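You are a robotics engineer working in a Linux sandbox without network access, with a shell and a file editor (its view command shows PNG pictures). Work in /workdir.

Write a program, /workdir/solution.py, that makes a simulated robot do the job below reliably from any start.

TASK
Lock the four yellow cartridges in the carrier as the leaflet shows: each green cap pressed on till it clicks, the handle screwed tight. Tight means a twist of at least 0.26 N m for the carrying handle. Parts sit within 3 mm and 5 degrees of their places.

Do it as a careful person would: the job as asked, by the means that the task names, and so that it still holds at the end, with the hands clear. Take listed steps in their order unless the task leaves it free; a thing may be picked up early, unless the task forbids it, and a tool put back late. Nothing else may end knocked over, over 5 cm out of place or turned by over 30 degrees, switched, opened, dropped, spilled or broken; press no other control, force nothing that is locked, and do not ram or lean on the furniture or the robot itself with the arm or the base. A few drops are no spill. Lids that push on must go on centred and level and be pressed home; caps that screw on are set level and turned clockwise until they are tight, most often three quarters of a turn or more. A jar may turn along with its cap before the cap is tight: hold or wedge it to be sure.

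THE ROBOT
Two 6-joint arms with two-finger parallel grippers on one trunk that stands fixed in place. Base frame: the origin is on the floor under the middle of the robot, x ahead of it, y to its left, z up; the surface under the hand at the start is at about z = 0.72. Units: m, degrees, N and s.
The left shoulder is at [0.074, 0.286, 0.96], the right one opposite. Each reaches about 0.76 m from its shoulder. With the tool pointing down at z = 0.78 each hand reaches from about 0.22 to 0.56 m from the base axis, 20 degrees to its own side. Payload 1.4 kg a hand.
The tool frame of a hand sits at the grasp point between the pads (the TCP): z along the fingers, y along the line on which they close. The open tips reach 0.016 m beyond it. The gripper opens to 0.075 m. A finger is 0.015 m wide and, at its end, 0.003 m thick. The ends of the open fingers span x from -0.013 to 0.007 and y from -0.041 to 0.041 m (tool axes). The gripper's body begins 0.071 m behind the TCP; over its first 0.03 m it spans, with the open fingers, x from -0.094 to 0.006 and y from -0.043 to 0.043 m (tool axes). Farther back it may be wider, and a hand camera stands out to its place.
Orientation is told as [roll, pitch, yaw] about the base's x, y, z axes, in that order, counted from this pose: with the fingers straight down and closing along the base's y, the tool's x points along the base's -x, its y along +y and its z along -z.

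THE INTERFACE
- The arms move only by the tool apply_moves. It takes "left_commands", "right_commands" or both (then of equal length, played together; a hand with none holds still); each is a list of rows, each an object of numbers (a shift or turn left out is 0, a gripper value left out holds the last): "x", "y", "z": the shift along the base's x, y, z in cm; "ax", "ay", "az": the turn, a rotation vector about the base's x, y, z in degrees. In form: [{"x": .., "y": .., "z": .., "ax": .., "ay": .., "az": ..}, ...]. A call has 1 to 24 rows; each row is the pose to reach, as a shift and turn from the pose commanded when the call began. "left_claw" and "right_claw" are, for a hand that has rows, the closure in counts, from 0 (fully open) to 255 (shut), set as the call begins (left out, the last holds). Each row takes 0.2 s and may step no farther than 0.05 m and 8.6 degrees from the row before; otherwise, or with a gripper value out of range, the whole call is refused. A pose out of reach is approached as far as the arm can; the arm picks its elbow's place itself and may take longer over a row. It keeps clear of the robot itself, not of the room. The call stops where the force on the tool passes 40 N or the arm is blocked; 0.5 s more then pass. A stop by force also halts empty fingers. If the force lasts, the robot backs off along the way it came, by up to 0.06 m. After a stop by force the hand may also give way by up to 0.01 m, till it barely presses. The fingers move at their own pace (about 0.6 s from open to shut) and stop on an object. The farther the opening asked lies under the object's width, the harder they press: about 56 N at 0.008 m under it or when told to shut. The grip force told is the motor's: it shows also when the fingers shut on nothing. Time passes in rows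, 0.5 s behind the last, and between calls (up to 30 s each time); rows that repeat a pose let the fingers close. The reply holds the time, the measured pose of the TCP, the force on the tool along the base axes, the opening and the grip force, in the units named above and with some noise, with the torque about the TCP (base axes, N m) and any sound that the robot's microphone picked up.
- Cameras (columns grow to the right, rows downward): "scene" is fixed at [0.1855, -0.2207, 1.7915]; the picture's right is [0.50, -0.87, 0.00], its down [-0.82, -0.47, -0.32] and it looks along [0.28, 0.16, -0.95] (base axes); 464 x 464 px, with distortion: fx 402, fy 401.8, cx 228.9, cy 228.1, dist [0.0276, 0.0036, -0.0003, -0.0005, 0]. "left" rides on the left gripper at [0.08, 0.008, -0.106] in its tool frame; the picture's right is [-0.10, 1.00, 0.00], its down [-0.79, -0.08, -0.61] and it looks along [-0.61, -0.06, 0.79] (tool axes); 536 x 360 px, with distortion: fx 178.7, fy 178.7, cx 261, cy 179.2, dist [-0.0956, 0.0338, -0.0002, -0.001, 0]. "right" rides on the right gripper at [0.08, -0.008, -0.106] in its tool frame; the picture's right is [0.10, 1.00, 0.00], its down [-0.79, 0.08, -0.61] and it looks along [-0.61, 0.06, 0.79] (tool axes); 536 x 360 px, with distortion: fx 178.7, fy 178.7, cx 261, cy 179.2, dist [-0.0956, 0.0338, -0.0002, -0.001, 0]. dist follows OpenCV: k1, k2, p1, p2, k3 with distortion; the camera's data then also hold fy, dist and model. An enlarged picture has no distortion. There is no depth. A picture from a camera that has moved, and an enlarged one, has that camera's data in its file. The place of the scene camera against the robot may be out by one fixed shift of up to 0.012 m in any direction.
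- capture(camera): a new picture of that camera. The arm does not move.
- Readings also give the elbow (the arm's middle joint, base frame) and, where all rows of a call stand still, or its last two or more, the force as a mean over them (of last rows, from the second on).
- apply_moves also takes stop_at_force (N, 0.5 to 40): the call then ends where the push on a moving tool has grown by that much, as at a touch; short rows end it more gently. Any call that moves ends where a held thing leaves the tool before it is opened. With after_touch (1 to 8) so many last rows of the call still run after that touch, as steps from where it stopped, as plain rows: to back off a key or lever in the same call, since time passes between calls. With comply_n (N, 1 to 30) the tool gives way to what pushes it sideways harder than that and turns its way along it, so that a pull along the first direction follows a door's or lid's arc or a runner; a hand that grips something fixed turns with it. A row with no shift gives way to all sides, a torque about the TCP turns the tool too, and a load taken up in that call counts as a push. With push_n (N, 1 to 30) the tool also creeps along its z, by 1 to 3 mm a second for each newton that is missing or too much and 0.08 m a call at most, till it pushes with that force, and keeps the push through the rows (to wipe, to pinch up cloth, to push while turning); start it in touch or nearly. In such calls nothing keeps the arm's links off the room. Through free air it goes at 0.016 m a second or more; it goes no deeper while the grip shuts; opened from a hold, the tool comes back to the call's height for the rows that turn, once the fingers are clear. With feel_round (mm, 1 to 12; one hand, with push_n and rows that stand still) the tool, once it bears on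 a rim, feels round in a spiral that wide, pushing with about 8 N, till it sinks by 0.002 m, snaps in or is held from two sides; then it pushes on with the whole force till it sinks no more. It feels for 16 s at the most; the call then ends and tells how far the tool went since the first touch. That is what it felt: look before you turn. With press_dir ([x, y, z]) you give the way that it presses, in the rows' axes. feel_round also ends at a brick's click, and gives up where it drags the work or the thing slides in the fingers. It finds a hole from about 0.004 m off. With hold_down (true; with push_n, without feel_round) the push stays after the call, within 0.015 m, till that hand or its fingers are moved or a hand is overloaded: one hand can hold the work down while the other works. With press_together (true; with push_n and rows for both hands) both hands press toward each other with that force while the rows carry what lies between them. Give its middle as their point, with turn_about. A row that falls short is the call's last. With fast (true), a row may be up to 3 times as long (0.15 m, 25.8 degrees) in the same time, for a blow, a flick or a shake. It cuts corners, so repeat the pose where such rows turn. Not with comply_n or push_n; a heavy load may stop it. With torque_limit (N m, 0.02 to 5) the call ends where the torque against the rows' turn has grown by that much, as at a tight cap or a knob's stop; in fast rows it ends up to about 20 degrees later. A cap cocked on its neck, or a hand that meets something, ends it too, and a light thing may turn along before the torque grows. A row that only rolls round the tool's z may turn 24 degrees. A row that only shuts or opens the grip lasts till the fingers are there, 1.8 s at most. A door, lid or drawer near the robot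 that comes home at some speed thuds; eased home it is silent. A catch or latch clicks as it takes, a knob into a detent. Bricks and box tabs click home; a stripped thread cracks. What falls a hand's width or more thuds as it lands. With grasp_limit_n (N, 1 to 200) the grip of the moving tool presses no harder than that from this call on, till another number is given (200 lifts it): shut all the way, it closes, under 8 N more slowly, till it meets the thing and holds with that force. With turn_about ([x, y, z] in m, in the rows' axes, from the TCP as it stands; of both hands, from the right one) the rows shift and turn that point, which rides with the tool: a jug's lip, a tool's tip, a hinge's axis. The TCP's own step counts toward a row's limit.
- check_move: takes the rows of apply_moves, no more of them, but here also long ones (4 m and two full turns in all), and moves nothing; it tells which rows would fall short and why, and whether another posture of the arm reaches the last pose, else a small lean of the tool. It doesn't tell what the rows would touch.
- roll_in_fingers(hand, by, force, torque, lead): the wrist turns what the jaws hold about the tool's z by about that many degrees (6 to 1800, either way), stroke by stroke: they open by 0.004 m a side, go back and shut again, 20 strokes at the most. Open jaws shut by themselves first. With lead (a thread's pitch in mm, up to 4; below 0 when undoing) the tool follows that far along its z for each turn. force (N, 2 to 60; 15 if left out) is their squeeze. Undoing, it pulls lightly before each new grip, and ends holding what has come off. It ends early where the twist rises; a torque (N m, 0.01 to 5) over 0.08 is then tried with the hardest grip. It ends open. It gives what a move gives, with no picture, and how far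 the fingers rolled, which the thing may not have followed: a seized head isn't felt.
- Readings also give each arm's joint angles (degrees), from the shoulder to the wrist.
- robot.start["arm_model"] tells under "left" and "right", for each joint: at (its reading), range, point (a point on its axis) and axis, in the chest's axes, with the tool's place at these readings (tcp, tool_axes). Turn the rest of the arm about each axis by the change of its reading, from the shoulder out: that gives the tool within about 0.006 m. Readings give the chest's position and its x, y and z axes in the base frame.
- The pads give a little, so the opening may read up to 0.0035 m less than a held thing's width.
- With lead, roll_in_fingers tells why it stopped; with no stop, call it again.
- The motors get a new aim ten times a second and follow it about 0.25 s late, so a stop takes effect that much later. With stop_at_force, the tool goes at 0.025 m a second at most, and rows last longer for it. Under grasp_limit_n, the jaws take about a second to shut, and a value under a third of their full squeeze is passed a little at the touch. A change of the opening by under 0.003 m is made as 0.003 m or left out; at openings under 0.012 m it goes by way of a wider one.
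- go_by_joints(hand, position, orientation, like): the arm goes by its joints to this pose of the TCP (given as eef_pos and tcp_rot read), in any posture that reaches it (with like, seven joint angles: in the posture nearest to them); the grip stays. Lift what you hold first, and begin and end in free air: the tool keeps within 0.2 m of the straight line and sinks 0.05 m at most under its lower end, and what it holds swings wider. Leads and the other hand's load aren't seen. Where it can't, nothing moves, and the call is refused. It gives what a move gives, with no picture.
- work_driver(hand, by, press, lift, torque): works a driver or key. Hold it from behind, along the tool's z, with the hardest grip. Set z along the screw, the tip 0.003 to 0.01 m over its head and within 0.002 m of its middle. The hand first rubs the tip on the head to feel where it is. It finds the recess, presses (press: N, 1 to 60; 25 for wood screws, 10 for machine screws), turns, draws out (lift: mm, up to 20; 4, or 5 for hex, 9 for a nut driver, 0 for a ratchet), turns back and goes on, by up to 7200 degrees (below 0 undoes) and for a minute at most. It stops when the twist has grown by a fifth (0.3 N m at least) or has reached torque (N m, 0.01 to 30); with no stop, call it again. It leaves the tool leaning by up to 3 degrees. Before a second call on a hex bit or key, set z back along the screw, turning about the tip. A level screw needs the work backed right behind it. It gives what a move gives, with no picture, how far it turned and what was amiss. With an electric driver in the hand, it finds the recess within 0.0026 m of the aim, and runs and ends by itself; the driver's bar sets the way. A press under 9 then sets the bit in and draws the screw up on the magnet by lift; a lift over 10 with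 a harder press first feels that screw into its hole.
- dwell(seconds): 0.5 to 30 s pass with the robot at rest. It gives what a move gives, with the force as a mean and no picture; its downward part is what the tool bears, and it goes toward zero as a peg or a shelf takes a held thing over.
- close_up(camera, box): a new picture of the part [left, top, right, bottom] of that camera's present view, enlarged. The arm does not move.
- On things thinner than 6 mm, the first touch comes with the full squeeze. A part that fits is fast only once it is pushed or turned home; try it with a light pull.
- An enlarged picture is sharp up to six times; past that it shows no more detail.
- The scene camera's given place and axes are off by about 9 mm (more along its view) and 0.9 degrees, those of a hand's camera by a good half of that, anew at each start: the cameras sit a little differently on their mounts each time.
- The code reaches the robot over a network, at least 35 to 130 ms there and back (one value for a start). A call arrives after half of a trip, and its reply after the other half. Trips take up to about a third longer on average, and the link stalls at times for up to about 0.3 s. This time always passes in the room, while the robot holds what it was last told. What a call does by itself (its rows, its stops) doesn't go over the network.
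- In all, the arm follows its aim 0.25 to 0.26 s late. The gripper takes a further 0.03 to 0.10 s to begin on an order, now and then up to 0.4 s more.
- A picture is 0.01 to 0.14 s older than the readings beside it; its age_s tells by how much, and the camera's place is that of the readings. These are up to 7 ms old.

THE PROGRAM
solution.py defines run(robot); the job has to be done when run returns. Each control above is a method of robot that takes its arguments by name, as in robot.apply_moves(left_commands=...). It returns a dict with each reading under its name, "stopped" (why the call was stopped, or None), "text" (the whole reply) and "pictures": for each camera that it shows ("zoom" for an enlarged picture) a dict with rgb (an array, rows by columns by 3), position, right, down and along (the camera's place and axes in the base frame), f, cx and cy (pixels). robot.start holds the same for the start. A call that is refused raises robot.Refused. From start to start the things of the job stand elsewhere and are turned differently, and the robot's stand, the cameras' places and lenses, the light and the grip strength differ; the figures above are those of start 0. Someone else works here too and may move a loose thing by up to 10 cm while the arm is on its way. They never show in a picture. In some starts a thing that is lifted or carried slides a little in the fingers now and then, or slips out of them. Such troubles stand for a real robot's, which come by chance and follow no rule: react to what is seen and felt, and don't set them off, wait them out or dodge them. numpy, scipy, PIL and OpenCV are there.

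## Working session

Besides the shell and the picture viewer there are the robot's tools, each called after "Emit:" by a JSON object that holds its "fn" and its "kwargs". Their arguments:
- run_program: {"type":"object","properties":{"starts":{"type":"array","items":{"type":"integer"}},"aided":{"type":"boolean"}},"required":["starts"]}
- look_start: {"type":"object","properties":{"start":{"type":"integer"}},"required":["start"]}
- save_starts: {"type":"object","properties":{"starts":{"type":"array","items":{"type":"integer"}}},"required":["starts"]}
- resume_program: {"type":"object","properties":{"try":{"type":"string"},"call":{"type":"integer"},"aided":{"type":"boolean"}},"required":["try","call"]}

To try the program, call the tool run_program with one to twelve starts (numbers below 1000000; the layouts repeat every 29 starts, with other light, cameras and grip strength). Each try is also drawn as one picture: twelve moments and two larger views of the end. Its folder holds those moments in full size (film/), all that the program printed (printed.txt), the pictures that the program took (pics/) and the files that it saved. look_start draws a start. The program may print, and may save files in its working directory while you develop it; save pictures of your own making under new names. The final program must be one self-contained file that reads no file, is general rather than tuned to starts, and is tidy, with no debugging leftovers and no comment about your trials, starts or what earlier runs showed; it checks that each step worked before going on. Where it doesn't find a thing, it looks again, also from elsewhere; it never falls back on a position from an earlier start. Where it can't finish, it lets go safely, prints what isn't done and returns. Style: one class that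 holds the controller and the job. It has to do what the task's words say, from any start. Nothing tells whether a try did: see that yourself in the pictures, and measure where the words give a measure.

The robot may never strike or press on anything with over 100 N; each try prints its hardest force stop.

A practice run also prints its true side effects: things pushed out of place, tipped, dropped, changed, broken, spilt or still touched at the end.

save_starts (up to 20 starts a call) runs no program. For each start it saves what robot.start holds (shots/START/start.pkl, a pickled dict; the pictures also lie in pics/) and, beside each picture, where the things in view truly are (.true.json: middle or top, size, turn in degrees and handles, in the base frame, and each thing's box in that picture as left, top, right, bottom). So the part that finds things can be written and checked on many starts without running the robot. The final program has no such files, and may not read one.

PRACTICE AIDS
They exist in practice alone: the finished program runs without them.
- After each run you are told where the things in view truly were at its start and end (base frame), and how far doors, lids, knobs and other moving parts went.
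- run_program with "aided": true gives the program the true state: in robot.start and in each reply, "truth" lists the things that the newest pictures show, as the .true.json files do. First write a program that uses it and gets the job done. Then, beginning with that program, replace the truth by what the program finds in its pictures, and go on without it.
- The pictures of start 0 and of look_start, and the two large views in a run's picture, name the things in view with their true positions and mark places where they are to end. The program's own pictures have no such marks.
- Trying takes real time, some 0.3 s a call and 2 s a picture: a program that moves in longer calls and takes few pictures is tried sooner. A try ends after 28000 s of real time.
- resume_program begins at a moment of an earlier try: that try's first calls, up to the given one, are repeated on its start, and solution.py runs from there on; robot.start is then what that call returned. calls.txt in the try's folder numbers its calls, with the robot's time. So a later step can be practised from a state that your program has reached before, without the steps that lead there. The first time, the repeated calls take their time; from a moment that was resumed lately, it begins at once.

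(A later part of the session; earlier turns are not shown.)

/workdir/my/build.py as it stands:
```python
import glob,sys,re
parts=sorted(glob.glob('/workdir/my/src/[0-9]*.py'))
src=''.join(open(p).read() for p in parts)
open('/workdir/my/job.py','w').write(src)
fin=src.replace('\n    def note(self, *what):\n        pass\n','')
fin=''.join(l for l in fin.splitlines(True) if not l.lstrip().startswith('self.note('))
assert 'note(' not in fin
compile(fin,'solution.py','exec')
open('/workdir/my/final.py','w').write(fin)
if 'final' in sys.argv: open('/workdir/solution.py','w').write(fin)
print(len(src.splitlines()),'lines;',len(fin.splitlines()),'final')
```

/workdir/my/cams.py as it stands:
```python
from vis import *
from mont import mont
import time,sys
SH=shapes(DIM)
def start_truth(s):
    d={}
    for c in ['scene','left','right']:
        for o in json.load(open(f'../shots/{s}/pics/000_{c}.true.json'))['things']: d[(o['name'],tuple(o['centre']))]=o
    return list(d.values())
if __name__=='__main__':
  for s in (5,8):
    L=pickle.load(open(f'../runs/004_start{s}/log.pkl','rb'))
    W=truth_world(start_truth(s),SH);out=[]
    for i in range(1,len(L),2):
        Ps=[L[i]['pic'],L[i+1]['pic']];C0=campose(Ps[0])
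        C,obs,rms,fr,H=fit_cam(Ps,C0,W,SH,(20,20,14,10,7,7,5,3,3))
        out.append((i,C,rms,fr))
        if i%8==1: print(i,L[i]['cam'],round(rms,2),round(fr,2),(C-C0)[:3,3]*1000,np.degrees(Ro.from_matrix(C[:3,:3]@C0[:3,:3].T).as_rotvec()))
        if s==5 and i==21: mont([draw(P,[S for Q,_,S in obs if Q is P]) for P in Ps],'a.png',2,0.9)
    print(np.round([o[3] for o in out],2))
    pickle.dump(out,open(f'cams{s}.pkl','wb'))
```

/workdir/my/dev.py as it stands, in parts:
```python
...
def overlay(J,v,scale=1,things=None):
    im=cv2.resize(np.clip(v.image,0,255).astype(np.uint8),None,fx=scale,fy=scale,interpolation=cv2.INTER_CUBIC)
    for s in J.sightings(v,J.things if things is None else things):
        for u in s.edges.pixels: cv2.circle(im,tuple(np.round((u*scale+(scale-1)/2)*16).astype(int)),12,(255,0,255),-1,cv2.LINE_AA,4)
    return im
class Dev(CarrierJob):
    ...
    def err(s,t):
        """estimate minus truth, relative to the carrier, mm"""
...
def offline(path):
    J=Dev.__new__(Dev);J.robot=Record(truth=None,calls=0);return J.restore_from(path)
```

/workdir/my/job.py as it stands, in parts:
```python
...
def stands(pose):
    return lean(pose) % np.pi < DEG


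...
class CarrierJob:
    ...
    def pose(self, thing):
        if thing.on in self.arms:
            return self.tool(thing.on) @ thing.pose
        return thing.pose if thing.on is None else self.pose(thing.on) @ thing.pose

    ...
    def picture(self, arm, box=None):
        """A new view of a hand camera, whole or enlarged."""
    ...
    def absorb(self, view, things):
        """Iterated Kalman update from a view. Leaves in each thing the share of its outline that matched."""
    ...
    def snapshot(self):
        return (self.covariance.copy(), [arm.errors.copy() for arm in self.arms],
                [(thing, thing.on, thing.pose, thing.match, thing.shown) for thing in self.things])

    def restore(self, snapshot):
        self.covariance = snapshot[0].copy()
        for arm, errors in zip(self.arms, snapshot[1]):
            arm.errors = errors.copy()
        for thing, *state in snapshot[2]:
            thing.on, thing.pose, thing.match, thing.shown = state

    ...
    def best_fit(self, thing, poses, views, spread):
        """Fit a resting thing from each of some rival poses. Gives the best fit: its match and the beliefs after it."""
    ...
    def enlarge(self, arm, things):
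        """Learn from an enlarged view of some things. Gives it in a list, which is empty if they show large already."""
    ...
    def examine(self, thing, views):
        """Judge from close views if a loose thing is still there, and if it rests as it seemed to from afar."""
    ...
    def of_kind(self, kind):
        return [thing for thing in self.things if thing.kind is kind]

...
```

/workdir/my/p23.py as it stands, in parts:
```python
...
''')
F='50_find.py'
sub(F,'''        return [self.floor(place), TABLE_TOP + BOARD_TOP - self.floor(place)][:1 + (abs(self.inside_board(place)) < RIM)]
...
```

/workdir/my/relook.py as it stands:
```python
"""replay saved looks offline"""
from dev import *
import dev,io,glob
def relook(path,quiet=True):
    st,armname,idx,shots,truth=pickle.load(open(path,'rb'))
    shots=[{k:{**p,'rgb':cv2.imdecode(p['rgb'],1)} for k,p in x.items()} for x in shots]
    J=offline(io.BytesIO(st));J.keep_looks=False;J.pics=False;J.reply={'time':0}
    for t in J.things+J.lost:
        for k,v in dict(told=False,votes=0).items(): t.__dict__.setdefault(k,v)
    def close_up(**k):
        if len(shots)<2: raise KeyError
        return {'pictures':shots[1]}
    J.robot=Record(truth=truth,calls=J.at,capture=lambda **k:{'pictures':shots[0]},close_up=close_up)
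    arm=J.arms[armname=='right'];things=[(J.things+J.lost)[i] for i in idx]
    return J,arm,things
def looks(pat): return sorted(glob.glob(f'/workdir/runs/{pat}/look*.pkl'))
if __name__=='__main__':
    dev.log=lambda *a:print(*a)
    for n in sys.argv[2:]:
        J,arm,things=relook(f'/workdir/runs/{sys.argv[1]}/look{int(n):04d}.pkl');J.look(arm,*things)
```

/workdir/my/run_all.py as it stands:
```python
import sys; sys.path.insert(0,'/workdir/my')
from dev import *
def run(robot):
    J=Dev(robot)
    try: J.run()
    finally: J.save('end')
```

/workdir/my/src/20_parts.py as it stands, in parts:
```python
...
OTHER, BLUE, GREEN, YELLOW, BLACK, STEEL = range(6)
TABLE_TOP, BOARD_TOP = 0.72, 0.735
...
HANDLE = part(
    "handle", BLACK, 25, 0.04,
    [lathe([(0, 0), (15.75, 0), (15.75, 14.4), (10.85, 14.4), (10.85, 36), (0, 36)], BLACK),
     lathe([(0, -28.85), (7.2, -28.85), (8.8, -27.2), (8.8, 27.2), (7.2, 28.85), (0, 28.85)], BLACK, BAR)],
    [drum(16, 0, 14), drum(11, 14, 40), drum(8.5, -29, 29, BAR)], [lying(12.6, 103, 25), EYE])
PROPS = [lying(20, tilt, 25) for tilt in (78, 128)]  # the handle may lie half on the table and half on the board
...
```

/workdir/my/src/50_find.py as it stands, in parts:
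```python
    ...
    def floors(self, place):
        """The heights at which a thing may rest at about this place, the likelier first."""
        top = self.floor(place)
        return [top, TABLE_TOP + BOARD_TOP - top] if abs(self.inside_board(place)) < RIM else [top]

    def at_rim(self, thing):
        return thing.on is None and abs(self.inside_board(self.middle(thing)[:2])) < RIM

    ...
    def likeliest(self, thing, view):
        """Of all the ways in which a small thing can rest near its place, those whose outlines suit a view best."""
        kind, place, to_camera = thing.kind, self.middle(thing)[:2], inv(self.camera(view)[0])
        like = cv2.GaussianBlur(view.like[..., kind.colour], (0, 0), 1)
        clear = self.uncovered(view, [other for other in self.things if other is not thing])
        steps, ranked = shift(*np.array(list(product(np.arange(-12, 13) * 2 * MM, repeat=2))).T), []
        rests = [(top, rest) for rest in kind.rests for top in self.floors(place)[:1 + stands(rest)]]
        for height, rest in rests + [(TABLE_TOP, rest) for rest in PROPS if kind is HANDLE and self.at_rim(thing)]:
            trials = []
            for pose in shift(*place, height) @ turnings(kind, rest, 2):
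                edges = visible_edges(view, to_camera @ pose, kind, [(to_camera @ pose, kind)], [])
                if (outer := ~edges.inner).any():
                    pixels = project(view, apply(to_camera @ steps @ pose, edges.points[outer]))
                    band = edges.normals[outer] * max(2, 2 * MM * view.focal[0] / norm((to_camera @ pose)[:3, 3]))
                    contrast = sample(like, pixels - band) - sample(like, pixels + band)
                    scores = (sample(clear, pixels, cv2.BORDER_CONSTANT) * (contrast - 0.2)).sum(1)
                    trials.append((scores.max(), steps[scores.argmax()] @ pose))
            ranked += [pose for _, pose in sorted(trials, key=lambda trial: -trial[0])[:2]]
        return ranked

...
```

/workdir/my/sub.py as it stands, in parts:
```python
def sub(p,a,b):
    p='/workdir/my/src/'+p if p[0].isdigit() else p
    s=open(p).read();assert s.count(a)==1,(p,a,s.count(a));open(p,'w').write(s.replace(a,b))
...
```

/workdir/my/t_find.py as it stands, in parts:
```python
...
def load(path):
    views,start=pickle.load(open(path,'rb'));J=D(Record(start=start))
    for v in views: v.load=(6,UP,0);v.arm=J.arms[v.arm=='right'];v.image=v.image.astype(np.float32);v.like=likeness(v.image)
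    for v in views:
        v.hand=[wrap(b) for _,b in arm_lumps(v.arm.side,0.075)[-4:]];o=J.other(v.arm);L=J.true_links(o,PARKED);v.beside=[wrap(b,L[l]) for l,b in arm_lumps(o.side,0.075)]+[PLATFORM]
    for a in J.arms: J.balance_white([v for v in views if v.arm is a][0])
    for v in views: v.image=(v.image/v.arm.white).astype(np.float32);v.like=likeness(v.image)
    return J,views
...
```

Emit:
{"fn": "run_program", "kwargs": {"starts": [89,92,94,98]}}

```text
start 89: the program ran to its end; ended at 934 s after 591 calls; force stops 0; side effects: none; picture: runs/045_start89/film.png
truly, at the start (base frame, m): yellow gas cartridge middle [0.515, 0.147, 0.83], turned 89.0 degrees; yellow gas cartridge middle [0.48, 0.326, 0.83], turned -61.0 degrees; yellow gas cartridge middle [0.352, 0.071, 0.83], turned 49.0 degrees; yellow gas cartridge middle [0.256, 0.215, 0.83], turned 7.0 degrees; yoke plate middle [0.435, -0.415, 0.76], turned -90.0 degrees; carrying handle middle [0.545, 0.036, 0.748], turned 63.0 degrees; green stem cap middle [0.41, -0.267, 0.744], turned -39.0 degrees; green stem cap middle [0.227, -0.092, 0.744], turned -167.0 degrees; green stem cap middle [0.498, -0.278, 0.744], turned 106.0 degrees; green stem cap middle [0.264, -0.2, 0.744], turned -80.0 degrees; carrier base middle [0.405, -0.08, 0.843], turned -90.0 degrees; cartridge board middle [0.385, -0.08, 0.733], turned -90.0 degrees; carrier leaflet middle [0.678, -0.256, 0.853], turned -93.0 degrees
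truly, at the end (base frame, m): yellow gas cartridge middle [0.366, -0.04, 0.838], turned 84.0 degrees; yellow gas cartridge middle [0.365, -0.12, 0.838], turned -120.0 degrees; yellow gas cartridge middle [0.446, -0.041, 0.838], turned 43.0 degrees; yellow gas cartridge middle [0.444, -0.12, 0.838], turned 32.0 degrees; yoke plate middle [0.405, -0.08, 0.928], turned -90.0 degrees; carrying handle middle [0.405, -0.08, 0.965], turned 30.0 degrees; green stem cap middle [0.366, -0.04, 0.933], turned -5.0 degrees; green stem cap middle [0.444, -0.12, 0.933], turned 135.0 degrees; green stem cap middle [0.365, -0.12, 0.933], turned 141.0 degrees; green stem cap middle [0.446, -0.041, 0.933], turned -112.0 degrees; carrier base middle [0.405, -0.08, 0.843], turned -90.0 degrees; cartridge board middle [0.385, -0.08, 0.733], turned -90.0 degrees
Setback: no handle can be seen and grasped
Setback: no handle can be seen and grasped
Setback: no handle can be seen and grasped
Setback: no handle can be seen and grasped
Done: all parts fitted, handle tight.

start 92: the program ran to its end; ended at 796 s after 560 calls; force stops 0; side effects: none; picture: runs/045_start92/film.png
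truly, at the start (base frame, m): yellow gas cartridge middle [0.555, 0.307, 0.83], turned -131.0 degrees; yellow gas cartridge middle [0.606, 0.417, 0.83], turned -50.0 degrees; yellow gas cartridge middle [0.351, 0.203, 0.83], turned -4.0 degrees; yellow gas cartridge middle [0.468, 0.186, 0.83], turned -60.0 degrees; yoke plate middle [0.535, -0.315, 0.76], turned -90.0 degrees; carrying handle middle [0.375, -0.207, 0.748], turned 58.0 degrees; green stem cap middle [0.35, 0.0, 0.744], turned 56.0 degrees; green stem cap middle [0.635, -0.103, 0.744], turned 106.0 degrees; green stem cap middle [0.516, -0.168, 0.744], turned -164.0 degrees; carrier base middle [0.505, 0.02, 0.843], turned -90.0 degrees; cartridge board middle [0.485, 0.02, 0.733], turned -90.0 degrees
truly, at the end (base frame, m): yellow gas cartridge middle [0.546, 0.059, 0.838], turned 149.0 degrees; yellow gas cartridge middle [0.466, 0.058, 0.838], turned -90.0 degrees; yellow gas cartridge middle [0.545, -0.022, 0.838], turned 26.0 degrees; yellow gas cartridge middle [0.465, -0.022, 0.838], turned -56.0 degrees; yoke plate middle [0.506, 0.018, 0.928], turned -90.0 degrees; carrying handle middle [0.506, 0.019, 0.965], turned 114.0 degrees; green stem cap middle [0.465, -0.022, 0.933], turned 36.0 degrees; green stem cap middle [0.545, -0.022, 0.933], turned 113.0 degrees; green stem cap middle [0.546, 0.059, 0.933], turned -157.0 degrees; green stem cap middle [0.466, 0.058, 0.933], turned 142.0 degrees
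Done: all parts fitted, handle tight.

start 94: the program ran to its end; ended at 889 s after 593 calls; force stops 0; side effects: none; picture: runs/045_start94/film.png
truly, at the start (base frame, m): yellow gas cartridge middle [0.514, 0.243, 0.83], turned 177.0 degrees; yellow gas cartridge middle [0.341, 0.273, 0.83], turned 8.0 degrees; yellow gas cartridge middle [0.469, 0.35, 0.83], turned -122.0 degrees; yellow gas cartridge middle [0.313, 0.054, 0.83], turned -16.0 degrees; yoke plate middle [0.485, -0.365, 0.76], turned -90.0 degrees; carrying handle middle [0.322, -0.185, 0.748], turned 170.0 degrees; green stem cap middle [0.309, -0.104, 0.744], turned 107.0 degrees; green stem cap middle [0.289, -0.25, 0.744], turned -54.0 degrees; green stem cap middle [0.509, -0.228, 0.744], turned 155.0 degrees; green stem cap middle [0.568, -0.182, 0.744], turned 51.0 degrees; carrier base middle [0.455, -0.03, 0.843], turned -90.0 degrees; cartridge board middle [0.435, -0.03, 0.733], turned -90.0 degrees
truly, at the end (base frame, m): yellow gas cartridge middle [0.495, 0.01, 0.838], turned 62.0 degrees; yellow gas cartridge middle [0.414, -0.07, 0.838], turned -44.0 degrees; yellow gas cartridge middle [0.416, 0.01, 0.838], turned -157.0 degrees; yellow gas cartridge middle [0.495, -0.071, 0.838], turned -101.0 degrees; yoke plate middle [0.455, -0.03, 0.928], turned -90.0 degrees; carrying handle middle [0.455, -0.03, 0.965], turned 34.0 degrees; green stem cap middle [0.416, 0.01, 0.933], turned 157.0 degrees; green stem cap middle [0.414, -0.07, 0.933], turned -74.0 degrees; green stem cap middle [0.495, -0.071, 0.933], turned 172.0 degrees; green stem cap middle [0.495, 0.01, 0.933], turned 85.0 degrees; carrier base middle [0.455, -0.03, 0.843],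 turned -90.0 degrees
Done: all parts fitted, handle tight.

start 98: the program ran to its end; ended at 739 s after 529 calls; force stops 0; side effects: none; picture: runs/045_start98/film.png
truly, at the start (base frame, m): yellow gas cartridge middle [0.449, 0.163, 0.83], turned 25.0 degrees; yellow gas cartridge middle [0.544, 0.288, 0.83], turned -171.0 degrees; yellow gas cartridge middle [0.312, 0.172, 0.83], turned -95.0 degrees; yellow gas cartridge middle [0.345, 0.29, 0.83], turned -70.0 degrees; yoke plate middle [0.485, -0.365, 0.76], turned -90.0 degrees; carrying handle middle [0.457, -0.224, 0.748], turned -102.0 degrees; green stem cap middle [0.594, 0.017, 0.744], turned 120.0 degrees; green stem cap middle [0.436, -0.161, 0.744], turned 5.0 degrees; green stem cap middle [0.526, 0.085, 0.744], turned 18.0 degrees; green stem cap middle [0.542, -0.205, 0.744], turned -158.0 degrees; carrier base middle [0.455, -0.03, 0.843], turned -90.0 degrees; cartridge board middle [0.435, -0.03, 0.733], turned -90.0 degrees
truly, at the end (base frame, m): yellow gas cartridge middle [0.495, -0.07, 0.838], turned 75.0 degrees; yellow gas cartridge middle [0.495, 0.01, 0.838], turned 114.0 degrees; yellow gas cartridge middle [0.415, -0.07, 0.838], turned -152.0 degrees; yellow gas cartridge middle [0.415, 0.009, 0.838], turned -99.0 degrees; yoke plate middle [0.455, -0.03, 0.928], turned -90.0 degrees; carrying handle middle [0.455, -0.03, 0.965], turned 46.0 degrees; green stem cap middle [0.495, 0.01, 0.933], turned 150.0 degrees; green stem cap middle [0.495, -0.07, 0.933], turned 36.0 degrees; green stem cap middle [0.415, 0.009, 0.933], turned 50.0 degrees; green stem cap middle [0.415, -0.07, 0.933], turned -132.0 degrees; carrier base middle [0.455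, -0.03, 0.843], turned -90.0 degrees
Setback: the cartridge slipped out of the fingers
Setback: the cartridge isn't where it was
Done: all parts fitted, handle tight.
```

View /workdir/runs/045_start89/film.png

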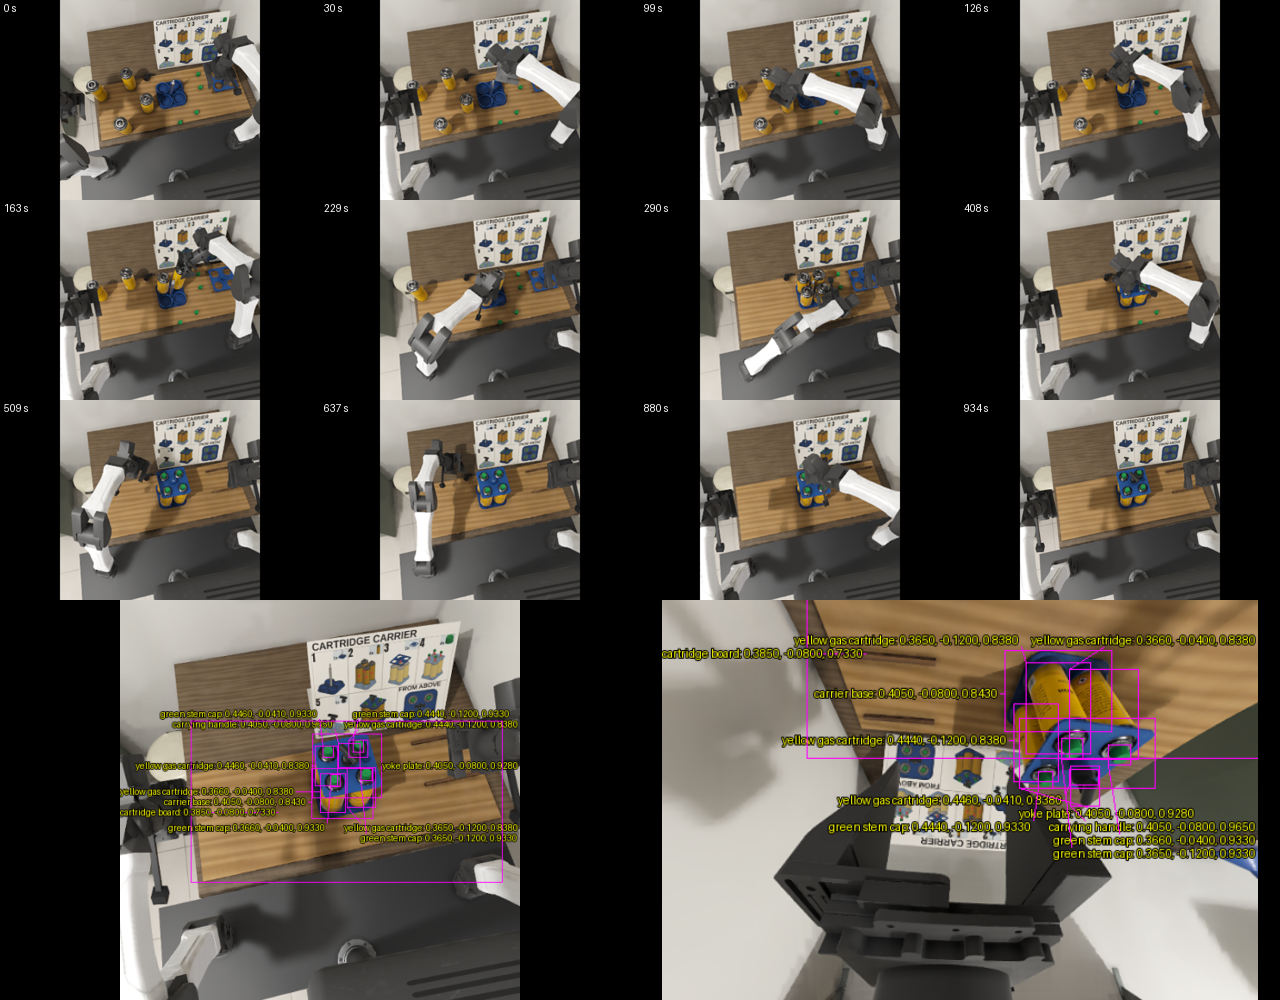

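```bash
cd /workdir/runs; ls 045_start89; tail -22 045_start89/calls.txt | cut -c1-260; grep -c . 045_start89/calls.txt; grep -h -E "tighten|stroke" 044_start58/log.txt | tail -5 | cut -c1-220
```

```text
calls.txt
film
film.png
pics
printed.txt
solution.py
570 886.3 s apply_moves
571 887.9 s apply_moves
572 894.4 s apply_moves
573 895.6 s apply_moves
574 898.9 s apply_moves
575 899.0 s capture
576 900.8 s apply_moves
577 906.2 s apply_moves
578 907.2 s apply_moves
579 910.4 s apply_moves
580 910.6 s capture
581 911.6 s apply_moves
582 912.9 s apply_moves
583 918.8 s apply_moves
584 921.0 s apply_moves
585 927.1 s apply_moves
586 928.0 s apply_moves
587 929.2 s apply_moves
588 930.9 s apply_moves
589 931.0 s capture
590 931.4 s close_up
591 933.6 s apply_moves
591
  #547 t755 stroke w21.0 T0.18 F[-8.6, 3.4, -0.4]  err[-0.1  0.2 -0.5] true[  0.    0.  206.5] tilt 0.1/0 yaw -70.0 car [-90.0]
  #553 t769 stroke w57.2 T0.05 F[2.7, -0.9, 0.5]  err[-0.1  0.2 -0.8] true[  0.    0.  206.5] tilt 0.1/0 yaw -161.0 car [-90.0]
  #562 t784 stroke w20.4 T0.06 F[-2.6, 0.6, 0.1]  err[-0.   0.2 -0.8] true[  0.    0.  206.5] tilt 0.1/0 yaw 110.0 car [-90.0]
  #570 t804 tighten w57.2 T-0.11 F[-0.7, 0.4, 1.6] stopped in row 10 (left hand): the torque grew by the amount err[-0.1  0.3 -0.3] true[  0.    0.  205.5] tilt 0.1/0 yaw 45.0 car [-91.0]
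  #571 t805 stroke w57.2 T-0.07 F[-0.8, 2.6, 1.3] stopped in row 14 (left hand): the torque grew by the amount err[-0.1  0.3 -0.3] true[  0.    0.  205.5] tilt 0.1/0 yaw 45.0 car [-91.0]
```

```bash
cd /workdir/my; export OMP_NUM_THREADS=1; cat ../runs/044_start60/pics/037_zoom.json | tr -d ' \n' | cut -c1-500; echo; ls ../runs/044_start60/at*; cat > t_rim.py <<'EOF'
from relook import *
import json
dev.log=lambda *a:print(*a) if '-v' in sys.argv else None
R='/workdir/runs/044_start60'
def shot(n):
    p=glob.glob(f'{R}/pics/{n:03d}_*.png')[0];d=json.load(open(p[:-3]+'json'));d['rgb']=cv2.imread(p)[...,::-1].copy()
    return p[:-4].split('_')[-1],d
J=offline(R+'/at0026.pkl');J.reply={'time':0};t,=J.of_kind(HANDLE)
true=pickle.load(open(R+'/look0382.pkl','rb'))[4];J.robot.truth=true
K=offline(R+'/look0386.pkl' and io.BytesIO(pickle.load(open(R+'/look0386.pkl','rb'))[0]));tp=inv(K.carrier.pose)@K.of_kind(HANDLE)[0].pose
print('start',J.err(t),t.match);ims=[]
for a in J.arms: a.mounts=a.mounts*9
for n in (36,41,46,50,53):
    name,d=shot(n);arm=J.arms[name=='right']
    J.robot.capture=lambda camera:{'pictures':{name:d}};J.robot.close_up=lambda **k:{'pictures':{'zoom':shot(n+1)[1]}}
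    view=J.picture(arm);J.absorb(view,J.things);views=[view,*J.enlarge(arm,[t])]
    s=J.snapshot();f=J.best_fit(t,[J.carrier.pose@tp],views,2);J.restore(f.after);print(n,'true pose gives m%.2f f%.0f last %s'%(f.match,f.fill,t.match),J.err(t));ims.append(overlay(J,views[-1],things=[t]));J.restore(s)
    J.examine(t,views);print('   examined',t.match,J.err(t));ims.append(overlay(J,views[-1],things=[t]));ims.append(cv2.cvtColor((views[-1].like[...,BLACK]*255).astype(np.uint8),cv2.COLOR_GRAY2RGB))
ims=[cv2.resize(i,(402,270)) for i in ims]
cv2.imwrite('a.png',np.hstack([np.vstack(ims[i:i+3]) for i in range(0,len(ims),3)])[...,::-1])
EOF
python3 t_rim.py
```

```text
{"position":[0.3754,0.1826,1.0078],"right":[0.6869,0.7264,0.0231],"down":[0.2509,-0.2667,0.9306],"along":[0.682,-0.6335,-0.3655],"f":974.1,"cx":287.2,"cy":672.0,"age_s":0.099}

../runs/044_start60/at0026.pkl
../runs/044_start60/at0083.pkl
../runs/044_start60/at0120.pkl
../runs/044_start60/at0160.pkl
../runs/044_start60/at0194.pkl
../runs/044_start60/at0232.pkl
../runs/044_start60/at0268.pkl
../runs/044_start60/at0303.pkl
../runs/044_start60/at0338.pkl
../runs/044_start60/at0366.pkl
../runs/044_start60/at0451.pkl
start err[-0.3  0.8 -3.1] true[141.  116.  -11.5] tilt 0.0/105 yaw 65.0 0.625
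36 true pose gives m0.69 f10649 last 0.6829268292682927 err[-1.2  3.3 -0.9] true[141.  116.  -11.5] tilt 102.8/105 yaw 65.0
   examined 0.6170212765957447 err[-1.2  3.1 -3.2] true[141.  116.  -11.5] tilt 0.1/105 yaw 65.0
41 true pose gives m0.73 f6809 last 0.8421052631578947 err[-0.4  1.3 -1.1] true[141.  116.  -11.5] tilt 104.3/105 yaw 65.0
   examined 0.7608695652173914 err[  3.2  10.4 -10.1] true[141.  116.  -11.5] tilt 135.7/105 yaw 65.0
46 true pose gives m0.00 f0 last None err[-1.   1.3 -1.2] true[141.  116.  -11.5] tilt 105.5/105 yaw 65.0
   examined None err[  3.   10.4 -10.1] true[141.  116.  -11.5] tilt 135.7/105 yaw 65.0
50 true pose gives m0.75 f3807 last 0.8913043478260869 err[-1.2  2.5 -0.2] true[141.  116.  -11.5] tilt 103.9/105 yaw 65.0
   examined 0.9411764705882353 err[ 3.   2.5 -9.2] true[141.  116.  -11.5] tilt 119.3/105 yaw 65.0
53 true pose gives m0.62 f13908 last 0.6060606060606061 err[-1.1  2.6 -0.8] true[141.  116.  -11.5] tilt 104.6/105 yaw 65.0
   examined 0.8648648648648649 err[ 3.   1.4 -3.2] true[141.  116.  -11.5] tilt 0.0/105 yaw 65.0
```

View /workdir/my/a.png

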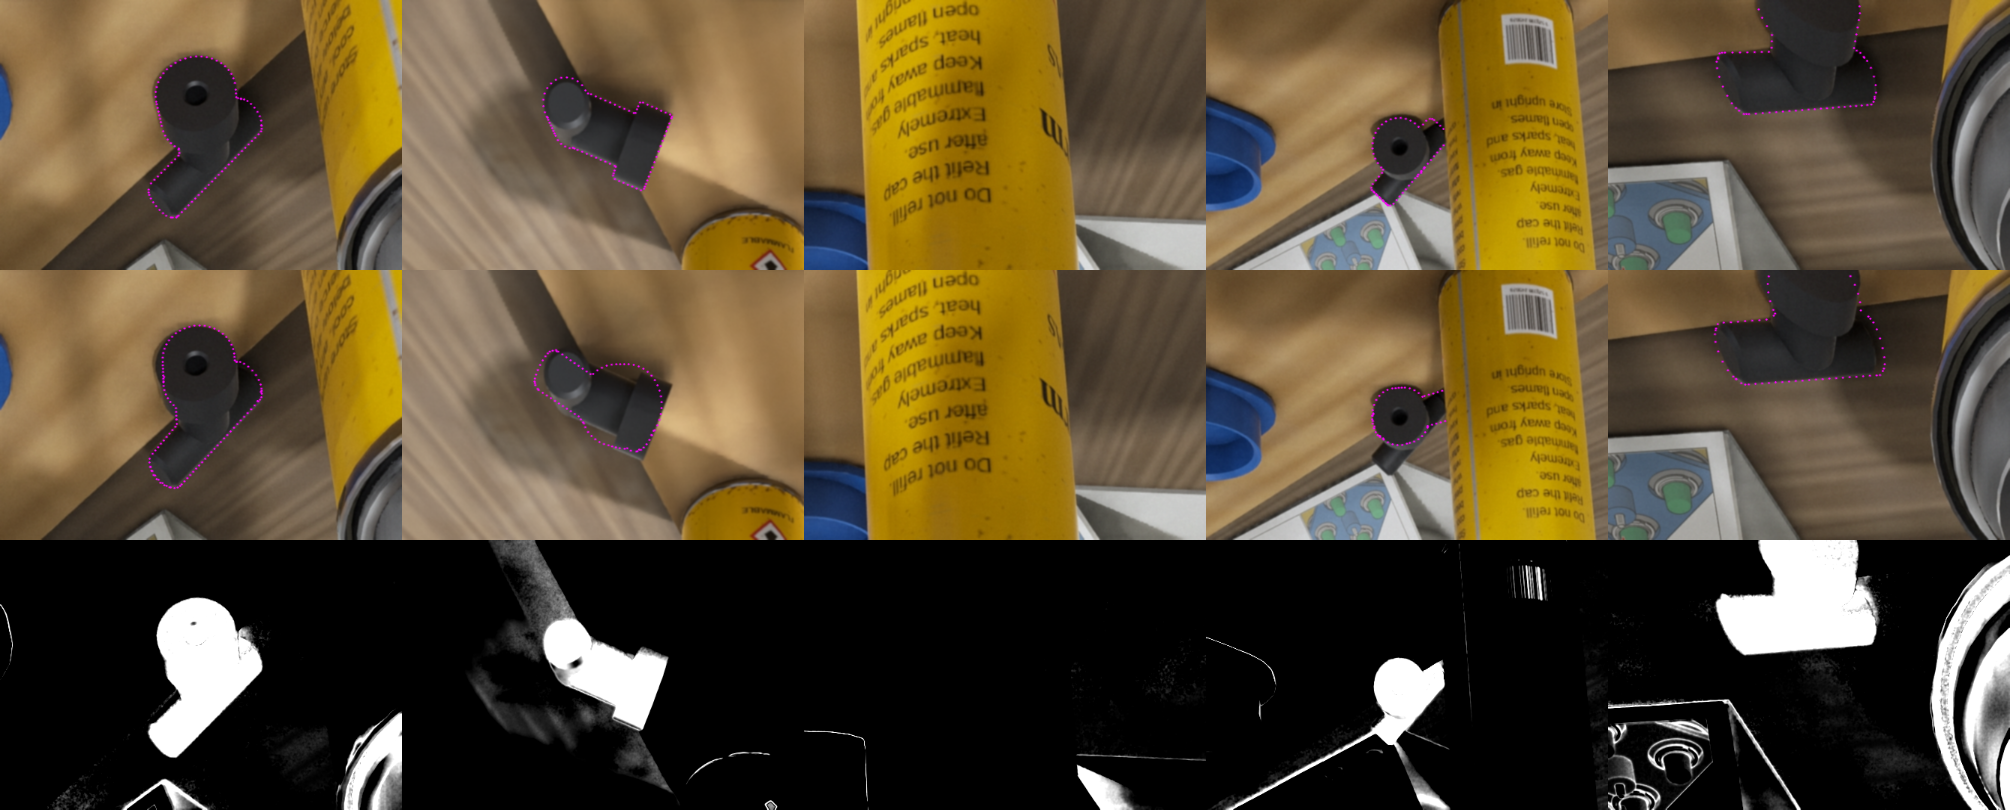

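```bash
cd /workdir/my; export OMP_NUM_THREADS=1; cat > p24.py <<'EOF'
from sub import *
sub('50_find.py','''        rests = [(top, rest) for rest in kind.rests for top in self.floors(place)[:1 + stands(rest)]]
        for height, rest in rests + [(TABLE_TOP, rest) for rest in PROPS if kind is HANDLE and self.at_rim(thing)]:
''','''        props = [(TABLE_TOP, rest) for rest in PROPS if kind is HANDLE and self.at_rim(thing)]
        for height, rest in chain(product(self.floors(place), kind.rests), props):
''')
EOF
python3 p24.py; python3 build.py; python3 t_rim.py -v | cut -c1-420
```

```text
2103 lines; 2081 final
start err[-0.3  0.8 -3.1] true[141.  116.  -11.5] tilt 0.0/105 yaw 65.0 0.625
36 true pose gives m0.69 f10649 last 0.6829268292682927 err[-1.2  3.3 -0.9] true[141.  116.  -11.5] tilt 102.8/105 yaw 65.0
  #26 t0 rivals handle ['m0.55 f10370 ax[ 0. -0.]', 'm0.25 f4985 ax[0. 1.]', 'm0.00 f-175 ax[0.8 0.5]', 'm0.51 f10121 ax[0. 0.]', 'm0.45 f8434 ax[0. 0.]', 'm0.31 f5885 ax[-0.6 -0.7]', 'm0.23 f5616 ax[-0.6  0.7]', 'm0.56 f10366 ax[0. 0.]', 'm0.47 f10231 ax[0. 0.]', 'm0.27 f5357 ax[-0.6 -0.7]', 'm0.25 f4775 ax[ 0.6 -0.7]', 'm0.46 f5141 ax[ 0.8 -0.1]', 'm0.27 f3647 ax[-0.5 -0.6]']
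   examined 0.6170212765957447 err[-1.2  3.1 -3.2] true[141.  116.  -11.5] tilt 0.1/105 yaw 65.0
41 true pose gives m0.73 f6809 last 0.8421052631578947 err[-0.4  1.3 -1.1] true[141.  116.  -11.5] tilt 104.3/105 yaw 65.0
  #26 t0 rivals handle ['m0.23 f2046 ax[-0. -0.]', 'm0.43 f2647 ax[1.  0.2]', 'm0.36 f3023 ax[-1.  -0.2]', 'm0.25 f1509 ax[0. 0.]', 'm0.24 f1771 ax[0. 0.]', 'm0.74 f6720 ax[ 0.8 -0.5]', 'm0.37 f4202 ax[1.  0.2]', 'm0.18 f1786 ax[0. 0.]', 'm0.28 f1600 ax[0. 0.]', 'm0.34 f3078 ax[-1.  -0.2]', 'm0.36 f1595 ax[1.  0.2]', 'm0.44 f5553 ax[0.8 0.1]', 'm0.48 f5710 ax[0.7 0.4]']
   examined 0.8723404255319149 err[ 1.5  5.8 -6.4] true[141.  116.  -11.5] tilt 104.2/105 yaw 65.0
46 true pose gives m0.00 f0 last None err[-1.2  1.6 -1.2] true[141.  116.  -11.5] tilt 105.5/105 yaw 65.0
   examined None err[ 1.3  5.9 -6.4] true[141.  116.  -11.5] tilt 104.2/105 yaw 65.0
50 true pose gives m0.75 f3807 last 0.8913043478260869 err[-1.5  3.  -0.4] true[141.  116.  -11.5] tilt 104.0/105 yaw 65.0
   examined 0.8709677419354839 err[-0.6  1.9 -1.5] true[141.  116.  -11.5] tilt 104.0/105 yaw 65.0
53 true pose gives m0.61 f13920 last 0.5757575757575758 err[-1.   2.6 -0.5] true[141.  116.  -11.5] tilt 104.5/105 yaw 65.0
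   examined 0.9117647058823529 err[-0.7  2.  -1.5] true[141.  116.  -11.5] tilt 104.0/105 yaw 65.0
```

```bash
cd /workdir/my; export OMP_NUM_THREADS=1; cat t_find.py | head -30; (python3 t_find.py 0 1 3 4 6 10 > a1.txt 2>&1 & python3 t_find.py 12 13 14 15 19 > a2.txt 2>&1; wait); cat a1.txt a2.txt | cut -c1-220
```

```text
from dev import *
import dev,glob
from cams import start_truth
V='-v' in sys.argv
class D(CarrierJob):
    def note(s,*w):
        if V and w[0]=='rivals' and w[1].kind is HANDLE: print('   guess',w[1].kind.name,w[2][0][:3,3]*1000,[(round(lean(p)/DEG),round(np.arctan2(p[1,2],p[0,2])/DEG),round(float(m.match),2),round(m.fill)) for p,m in zip(w[2],w[3])])
def load(path):
    views,start=pickle.load(open(path,'rb'));J=D(Record(start=start))
    for v in views: v.load=(6,UP,0);v.arm=J.arms[v.arm=='right'];v.image=v.image.astype(np.float32);v.like=likeness(v.image)
    for v in views:
        v.hand=[wrap(b) for _,b in arm_lumps(v.arm.side,0.075)[-4:]];o=J.other(v.arm);L=J.true_links(o,PARKED);v.beside=[wrap(b,L[l]) for l,b in arm_lumps(o.side,0.075)]+[PLATFORM]
    for a in J.arms: J.balance_white([v for v in views if v.arm is a][0])
    for v in views: v.image=(v.image/v.arm.white).astype(np.float32);v.like=likeness(v.image)
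    return J,views
def compare(J,truth):
    out=[];b=[o for o in truth if o['name']=='carrier base'][0];off=apply(J.pose(J.carrier),np.array([0,0,.108]))[0]-b['centre']
    for o in truth:
        k=NAMES.get(o['name'])
        if k is None or k is CARRIER: continue
        c=[(apply(J.pose(t),np.array([0,0,CEN[k.name]/1000]))[0]-off-o['centre'],J.pose(t)) for t in J.things if t.kind is k]
        if not c: out.append(k.name+' MISSING');continue
        e,M=min(c,key=lambda e:norm(e[0]));x=f'{k.name[:3]} {norm(e)*1000:.1f}'
        if o['tilt'] or lean(M)>0.1: x+=f"(t{lean(M)/DEG-o['tilt']:.0f},h{(np.degrees(np.arctan2(M[1,2],M[0,2]))-(o['yaw'] if k is not CARTRIDGE else abs(o['yaw']))+270)%360-180:.0f})"
        elif norm(e)<0.005: continue
        out.append(x)
    return ' '.join(out)
if __name__=='__main__':
  for s in [a for a in sys.argv[1:] if a[0]!='-']:
    J,views=load(sorted(glob.glob(f'../runs/*_start{s}/views.pkl'))[-1]);t0=time.time()
0 car 28.5(t0,h-180) han 2.1(t1,h1) [0.93, 0.81, 0.88, 0.79, 0.78, 0.89] 10s
1 car 27.7(t0,h-180) han 0.8(t-2,h0) [0.95, 0.72, 0.94, 0.87, 0.83, 0.84, 0.48] 9s
3 car 2.3(t0,h1) han 0.8(t-1,h-0) [0.89, 0.0, 0.97, 0.81, 0.73, 0.56, 0.05, 0.44] 9s
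4 car 25.1(t0,h179) car 2.9(t-0,h-1) han 1.1(t-0,h-0) [0.46, 0.94, 0.93, 0.66, 0.7] 11s
6 car 26.4(t0,h174) han 1.6(t0,h-1) [1.0, 0.84, 0.95, 0.83, 0.87, 0.94, 1.0] 11s
10 han 0.6(t0,h0) [0.93, 0.91, 0.96, 0.86, 0.98, 0.9] 9s
12 han 2.0(t-1,h-1) [0.0, 0.54, 0.96, 1.0, 0.9, 0.94, 0.9] 9s
13 han 1.0(t1,h0) [0.84, 0.94, 0.72, 0.79, 0.61, 0.78, 0.67, 0.84, 0.6] 16s
14 han 1.7(t2,h-0) [0.88, 0.74, 0.47, 0.86, 1.0, 0.79, 0.9, 0.8, 0.7] 11s
15 han 1.6(t-6,h1) cap 1.4(t-180,h26) [0.2, 0.0, 0.88, 0.91, 0.63, 0.87, 1.0] 10s
19 car 30.4(t0,h176) han 2.2(t0,h1) [1.0, 0.62, 0.96, 0.98, 0.9, 1.0, 0.81, 0.0] 11s
```

```bash
cd /workdir/my; cp run_all.py ../solution.py
```

```text
(no output)
```

Emit:
{"fn": "run_program", "kwargs": {"starts": [89,102,100,101,91,93], "aided": true}}

```text
start 89: the program ran to its end; ended at 827 s after 555 calls; force stops 0; side effects: none; picture: runs/046_start89/film.png
truly, at the start (base frame, m): yellow gas cartridge middle [0.515, 0.147, 0.83], turned 89.0 degrees; yellow gas cartridge middle [0.48, 0.326, 0.83], turned -61.0 degrees; yellow gas cartridge middle [0.352, 0.071, 0.83], turned 49.0 degrees; yellow gas cartridge middle [0.256, 0.215, 0.83], turned 7.0 degrees; yoke plate middle [0.435, -0.415, 0.76], turned -90.0 degrees; carrying handle middle [0.545, 0.036, 0.748], turned 63.0 degrees; green stem cap middle [0.41, -0.267, 0.744], turned -39.0 degrees; green stem cap middle [0.227, -0.092, 0.744], turned -167.0 degrees; green stem cap middle [0.498, -0.278, 0.744], turned 106.0 degrees; green stem cap middle [0.264, -0.2, 0.744], turned -80.0 degrees; carrier base middle [0.405, -0.08, 0.843], turned -90.0 degrees; cartridge board middle [0.385, -0.08, 0.733], turned -90.0 degrees; carrier leaflet middle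 [0.678, -0.256, 0.853], turned -93.0 degrees
truly, at the end (base frame, m): yellow gas cartridge middle [0.365, -0.04, 0.838], turned 79.0 degrees; yellow gas cartridge middle [0.366, -0.12, 0.838], turned -121.0 degrees; yellow gas cartridge middle [0.446, -0.04, 0.838], turned 43.0 degrees; yellow gas cartridge middle [0.445, -0.121, 0.838], turned 33.0 degrees; yoke plate middle [0.405, -0.08, 0.928], turned -90.0 degrees; carrying handle middle [0.405, -0.08, 0.965], turned 29.0 degrees; green stem cap middle [0.365, -0.04, 0.933], turned -4.0 degrees; green stem cap middle [0.445, -0.121, 0.933], turned 134.0 degrees; green stem cap middle [0.366, -0.12, 0.933], turned 127.0 degrees; green stem cap middle [0.446, -0.04, 0.933], turned -117.0 degrees; carrier base middle [0.405, -0.08, 0.843], turned -90.0 degrees; cartridge board middle [0.385, -0.08, 0.733], turned -90.0 degrees
Done: all parts fitted, handle tight.

start 102: the program ran to its end; ended at 1052 s after 689 calls; force stops 0; side effects: none; picture: runs/046_start102/film.png
truly, at the start (base frame, m): yellow gas cartridge middle [0.578, 0.16, 0.83], turned -23.0 degrees; yellow gas cartridge middle [0.617, 0.277, 0.83], turned -10.0 degrees; yellow gas cartridge middle [0.38, 0.174, 0.83], turned 19.0 degrees; yellow gas cartridge middle [0.458, 0.278, 0.83], turned -153.0 degrees; yoke plate middle [0.535, -0.315, 0.76], turned -90.0 degrees; carrying handle middle [0.346, -0.176, 0.748], turned 90.0 degrees; green stem cap middle [0.41, -0.2, 0.744], turned 81.0 degrees; green stem cap middle [0.62, -0.068, 0.744], turned 4.0 degrees; green stem cap middle [0.492, 0.149, 0.744], turned -145.0 degrees; green stem cap middle [0.697, 0.068, 0.729], turned 99.0 degrees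; carrier base middle [0.505, 0.02, 0.843], turned -90.0 degrees; cartridge board middle [0.485, 0.02, 0.733], turned -90.0 degrees
truly, at the end (base frame, m): yellow gas cartridge middle [0.442, -0.086, 0.838], turned -17.0 degrees; yellow gas cartridge middle [0.466, -0.01, 0.838], turned -65.0 degrees; yellow gas cartridge middle [0.517, -0.11, 0.838], turned 27.0 degrees; yellow gas cartridge middle [0.542, -0.035, 0.838], turned 110.0 degrees; yoke plate middle [0.492, -0.061, 0.928], turned -107.0 degrees; carrying handle middle [0.492, -0.06, 0.965], turned 98.0 degrees; green stem cap middle [0.442, -0.086, 0.933], turned 86.0 degrees; green stem cap middle [0.466, -0.01, 0.933], turned 40.0 degrees; green stem cap middle [0.542, -0.035, 0.933], turned -172.0 degrees; green stem cap middle [0.517, -0.11, 0.933], turned -151.0 degrees; carrier base middle [0.492, -0.06, 0.843], turned -108.0 degrees
Setback: the cap isn't where it was
Setback: the left arm was stopped in row 14 (left hand): the arm was blocked (hand on something outside); the commanded pose is now the measured one
Setback: no free way to the cap
Done: all parts fitted, handle tight.

start 100: the program ran to its end; ended at 851 s after 618 calls; force stops 0; side effects: none; picture: runs/046_start100/film.png
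truly, at the start (base frame, m): yellow gas cartridge middle [0.447, 0.19, 0.83], turned -62.0 degrees; yellow gas cartridge middle [0.345, 0.293, 0.83], turned 109.0 degrees; yellow gas cartridge middle [0.295, 0.185, 0.83], turned 118.0 degrees; yellow gas cartridge middle [0.37, 0.412, 0.83], turned -50.0 degrees; yoke plate middle [0.435, -0.315, 0.76], turned -90.0 degrees; carrying handle middle [0.567, -0.03, 0.739], turned 86.0 degrees; green stem cap middle [0.334, -0.098, 0.744], turned 48.0 degrees; green stem cap middle [0.532, -0.205, 0.744], turned -12.0 degrees; green stem cap middle [0.545, 0.091, 0.744], turned 25.0 degrees; green stem cap middle [0.421, -0.141, 0.744], turned 29.0 degrees; carrier base middle [0.405, 0.02, 0.843], turned -90.0 degrees; cartridge board middle [0.385, 0.02, 0.733], turned -90.0 degrees
truly, at the end (base frame, m): yellow gas cartridge middle [0.445, -0.019, 0.838], turned -68.0 degrees; yellow gas cartridge middle [0.366, 0.06, 0.838], turned 79.0 degrees; yellow gas cartridge middle [0.366, -0.019, 0.838], turned 68.0 degrees; yellow gas cartridge middle [0.446, 0.061, 0.838], turned -165.0 degrees; yoke plate middle [0.405, 0.02, 0.928], turned -92.0 degrees; carrying handle middle [0.405, 0.02, 0.965], turned 118.0 degrees; green stem cap middle [0.366, 0.06, 0.933], turned 43.0 degrees; green stem cap middle [0.445, -0.019, 0.933], turned 17.0 degrees; green stem cap middle [0.446, 0.061, 0.933], turned 46.0 degrees; green stem cap middle [0.366, -0.019, 0.933], turned 50.0 degrees; carrier base middle [0.405, 0.02, 0.843], turned -90.0 degrees
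Setback: the cartridge slipped out of the fingers
Done: all parts fitted, handle tight.

start 101: the program ran to its end; ended at 774 s after 569 calls; force stops 0; side effects: none; picture: runs/046_start101/film.png
truly, at the start (base frame, m): yellow gas cartridge middle [0.451, 0.116, 0.83], turned -34.0 degrees; yellow gas cartridge middle [0.393, 0.235, 0.83], turned 9.0 degrees; yellow gas cartridge middle [0.321, 0.106, 0.83], turned 24.0 degrees; yellow gas cartridge middle [0.21, 0.145, 0.83], turned -64.0 degrees; yoke plate middle [0.385, -0.415, 0.76], turned -90.0 degrees; carrying handle middle [0.512, 0.017, 0.739], turned 66.0 degrees; green stem cap middle [0.202, -0.196, 0.744], turned 150.0 degrees; green stem cap middle [0.496, -0.096, 0.744], turned 25.0 degrees; green stem cap middle [0.209, 0.024, 0.744], turned 3.0 degrees; green stem cap middle [0.287, -0.218, 0.744], turned 37.0 degrees; carrier base middle [0.355, -0.08, 0.843], turned -90.0 degrees; cartridge board middle [0.335, -0.08, 0.733], turned -90.0 degrees; carrier leaflet middle [0.686, -0.26, 0.853], turned -101.0 degrees
truly, at the end (base frame, m): yellow gas cartridge middle [0.316, -0.12, 0.838], turned -44.0 degrees; yellow gas cartridge middle [0.394, -0.121, 0.838], turned 43.0 degrees; yellow gas cartridge middle [0.396, -0.04, 0.838], turned 9.0 degrees; yellow gas cartridge middle [0.315, -0.04, 0.838], turned -99.0 degrees; yoke plate middle [0.356, -0.08, 0.928], turned -90.0 degrees; carrying handle middle [0.355, -0.08, 0.965], turned 31.0 degrees; green stem cap middle [0.394, -0.121, 0.933], turned -47.0 degrees; green stem cap middle [0.396, -0.04, 0.933], turned -10.0 degrees; green stem cap middle [0.316, -0.12, 0.933], turned 130.0 degrees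; green stem cap middle [0.315, -0.04, 0.933], turned 132.0 degrees; carrier base middle [0.355, -0.08, 0.843], turned -90.0 degrees; cartridge board middle [0.335, -0.08, 0.733], turned -90.0 degrees
Done: all parts fitted, handle tight.

start 91: the program ran to its end; ended at 868 s after 617 calls; force stops 0; side effects: none; picture: runs/046_start91/film.png
truly, at the start (base frame, m): yellow gas cartridge middle [0.739, 0.259, 0.753], turned 93.0 degrees; yellow gas cartridge middle [0.734, 0.135, 0.753], turned 92.0 degrees; yellow gas cartridge middle [0.436, 0.161, 0.83], turned 179.0 degrees; yellow gas cartridge middle [0.306, 0.188, 0.83], turned -156.0 degrees; yoke plate middle [0.485, -0.315, 0.76], turned -90.0 degrees; carrying handle middle [0.298, -0.168, 0.748], turned 161.0 degrees; green stem cap middle [0.593, -0.25, 0.744], turned 30.0 degrees; green stem cap middle [0.278, -0.113, 0.744], turned 177.0 degrees; green stem cap middle [0.362, -0.115, 0.744], turned 39.0 degrees; green stem cap middle [0.507, -0.193, 0.744], turned 179.0 degrees; carrier base middle [0.455, 0.02, 0.843], turned -90.0 degrees; cartridge board middle [0.435, 0.02, 0.733], turned -90.0 degrees
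truly, at the end (base frame, m): yellow gas cartridge middle [0.415, 0.06, 0.838], turned 144.0 degrees; yellow gas cartridge middle [0.415, -0.019, 0.838], turned 136.0 degrees; yellow gas cartridge middle [0.495, -0.019, 0.838], turned -138.0 degrees; yellow gas cartridge middle [0.496, 0.06, 0.838], turned 173.0 degrees; yoke plate middle [0.455, 0.02, 0.928], turned -89.0 degrees; carrying handle middle [0.455, 0.02, 0.965], turned 122.0 degrees; green stem cap middle [0.496, 0.06, 0.933], turned 67.0 degrees; green stem cap middle [0.415, -0.019, 0.933], turned 153.0 degrees; green stem cap middle [0.415, 0.06, 0.933], turned 73.0 degrees; green stem cap middle [0.495, -0.019, 0.933], turned -163.0 degrees
Done: all parts fitted, handle tight.

start 93: the program ran to its end; ended at 838 s after 605 calls; force stops 0; side effects: none; picture: runs/046_start93/film.png
truly, at the start (base frame, m): yellow gas cartridge middle [0.523, 0.207, 0.83], turned 46.0 degrees; yellow gas cartridge middle [0.686, 0.34, 0.753], turned -93.0 degrees; yellow gas cartridge middle [0.315, 0.14, 0.83], turned -12.0 degrees; yellow gas cartridge middle [0.433, 0.376, 0.83], turned 125.0 degrees; yoke plate middle [0.435, -0.365, 0.76], turned -90.0 degrees; carrying handle middle [0.43, 0.104, 0.748], turned -139.0 degrees; green stem cap middle [0.527, -0.03, 0.744], turned 179.0 degrees; green stem cap middle [0.524, -0.144, 0.744], turned 129.0 degrees; green stem cap middle [0.266, 0.007, 0.744], turned -11.0 degrees; green stem cap middle [0.322, -0.143, 0.744], turned -174.0 degrees; carrier base middle [0.405, -0.03, 0.843], turned -90.0 degrees; cartridge board middle [0.385, -0.03, 0.733], turned -90.0 degrees; carrier leaflet middle [0.73, -0.222, 0.853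], turned -91.0 degrees
truly, at the end (base frame, m): yellow gas cartridge middle [0.446, 0.01, 0.838], turned -44.0 degrees; yellow gas cartridge middle [0.366, -0.069, 0.838], turned 75.0 degrees; yellow gas cartridge middle [0.446, -0.071, 0.838], turned 19.0 degrees; yellow gas cartridge middle [0.365, 0.009, 0.838], turned 89.0 degrees; yoke plate middle [0.405, -0.03, 0.928], turned -91.0 degrees; carrying handle middle [0.405, -0.03, 0.965], turned 24.0 degrees; green stem cap middle [0.446, -0.071, 0.933], turned -120.0 degrees; green stem cap middle [0.365, 0.009, 0.933], turned -157.0 degrees; green stem cap middle [0.366, -0.069, 0.933], turned -51.0 degrees; green stem cap middle [0.446, 0.01, 0.933], turned 149.0 degrees; carrier base middle [0.405, -0.03, 0.843], turned -90.0 degrees; cartridge board middle [0.385, -0.03, 0.733], turned -90.0 degrees
Setback: the cap isn't where it was
Done: all parts fitted, handle tight.
```

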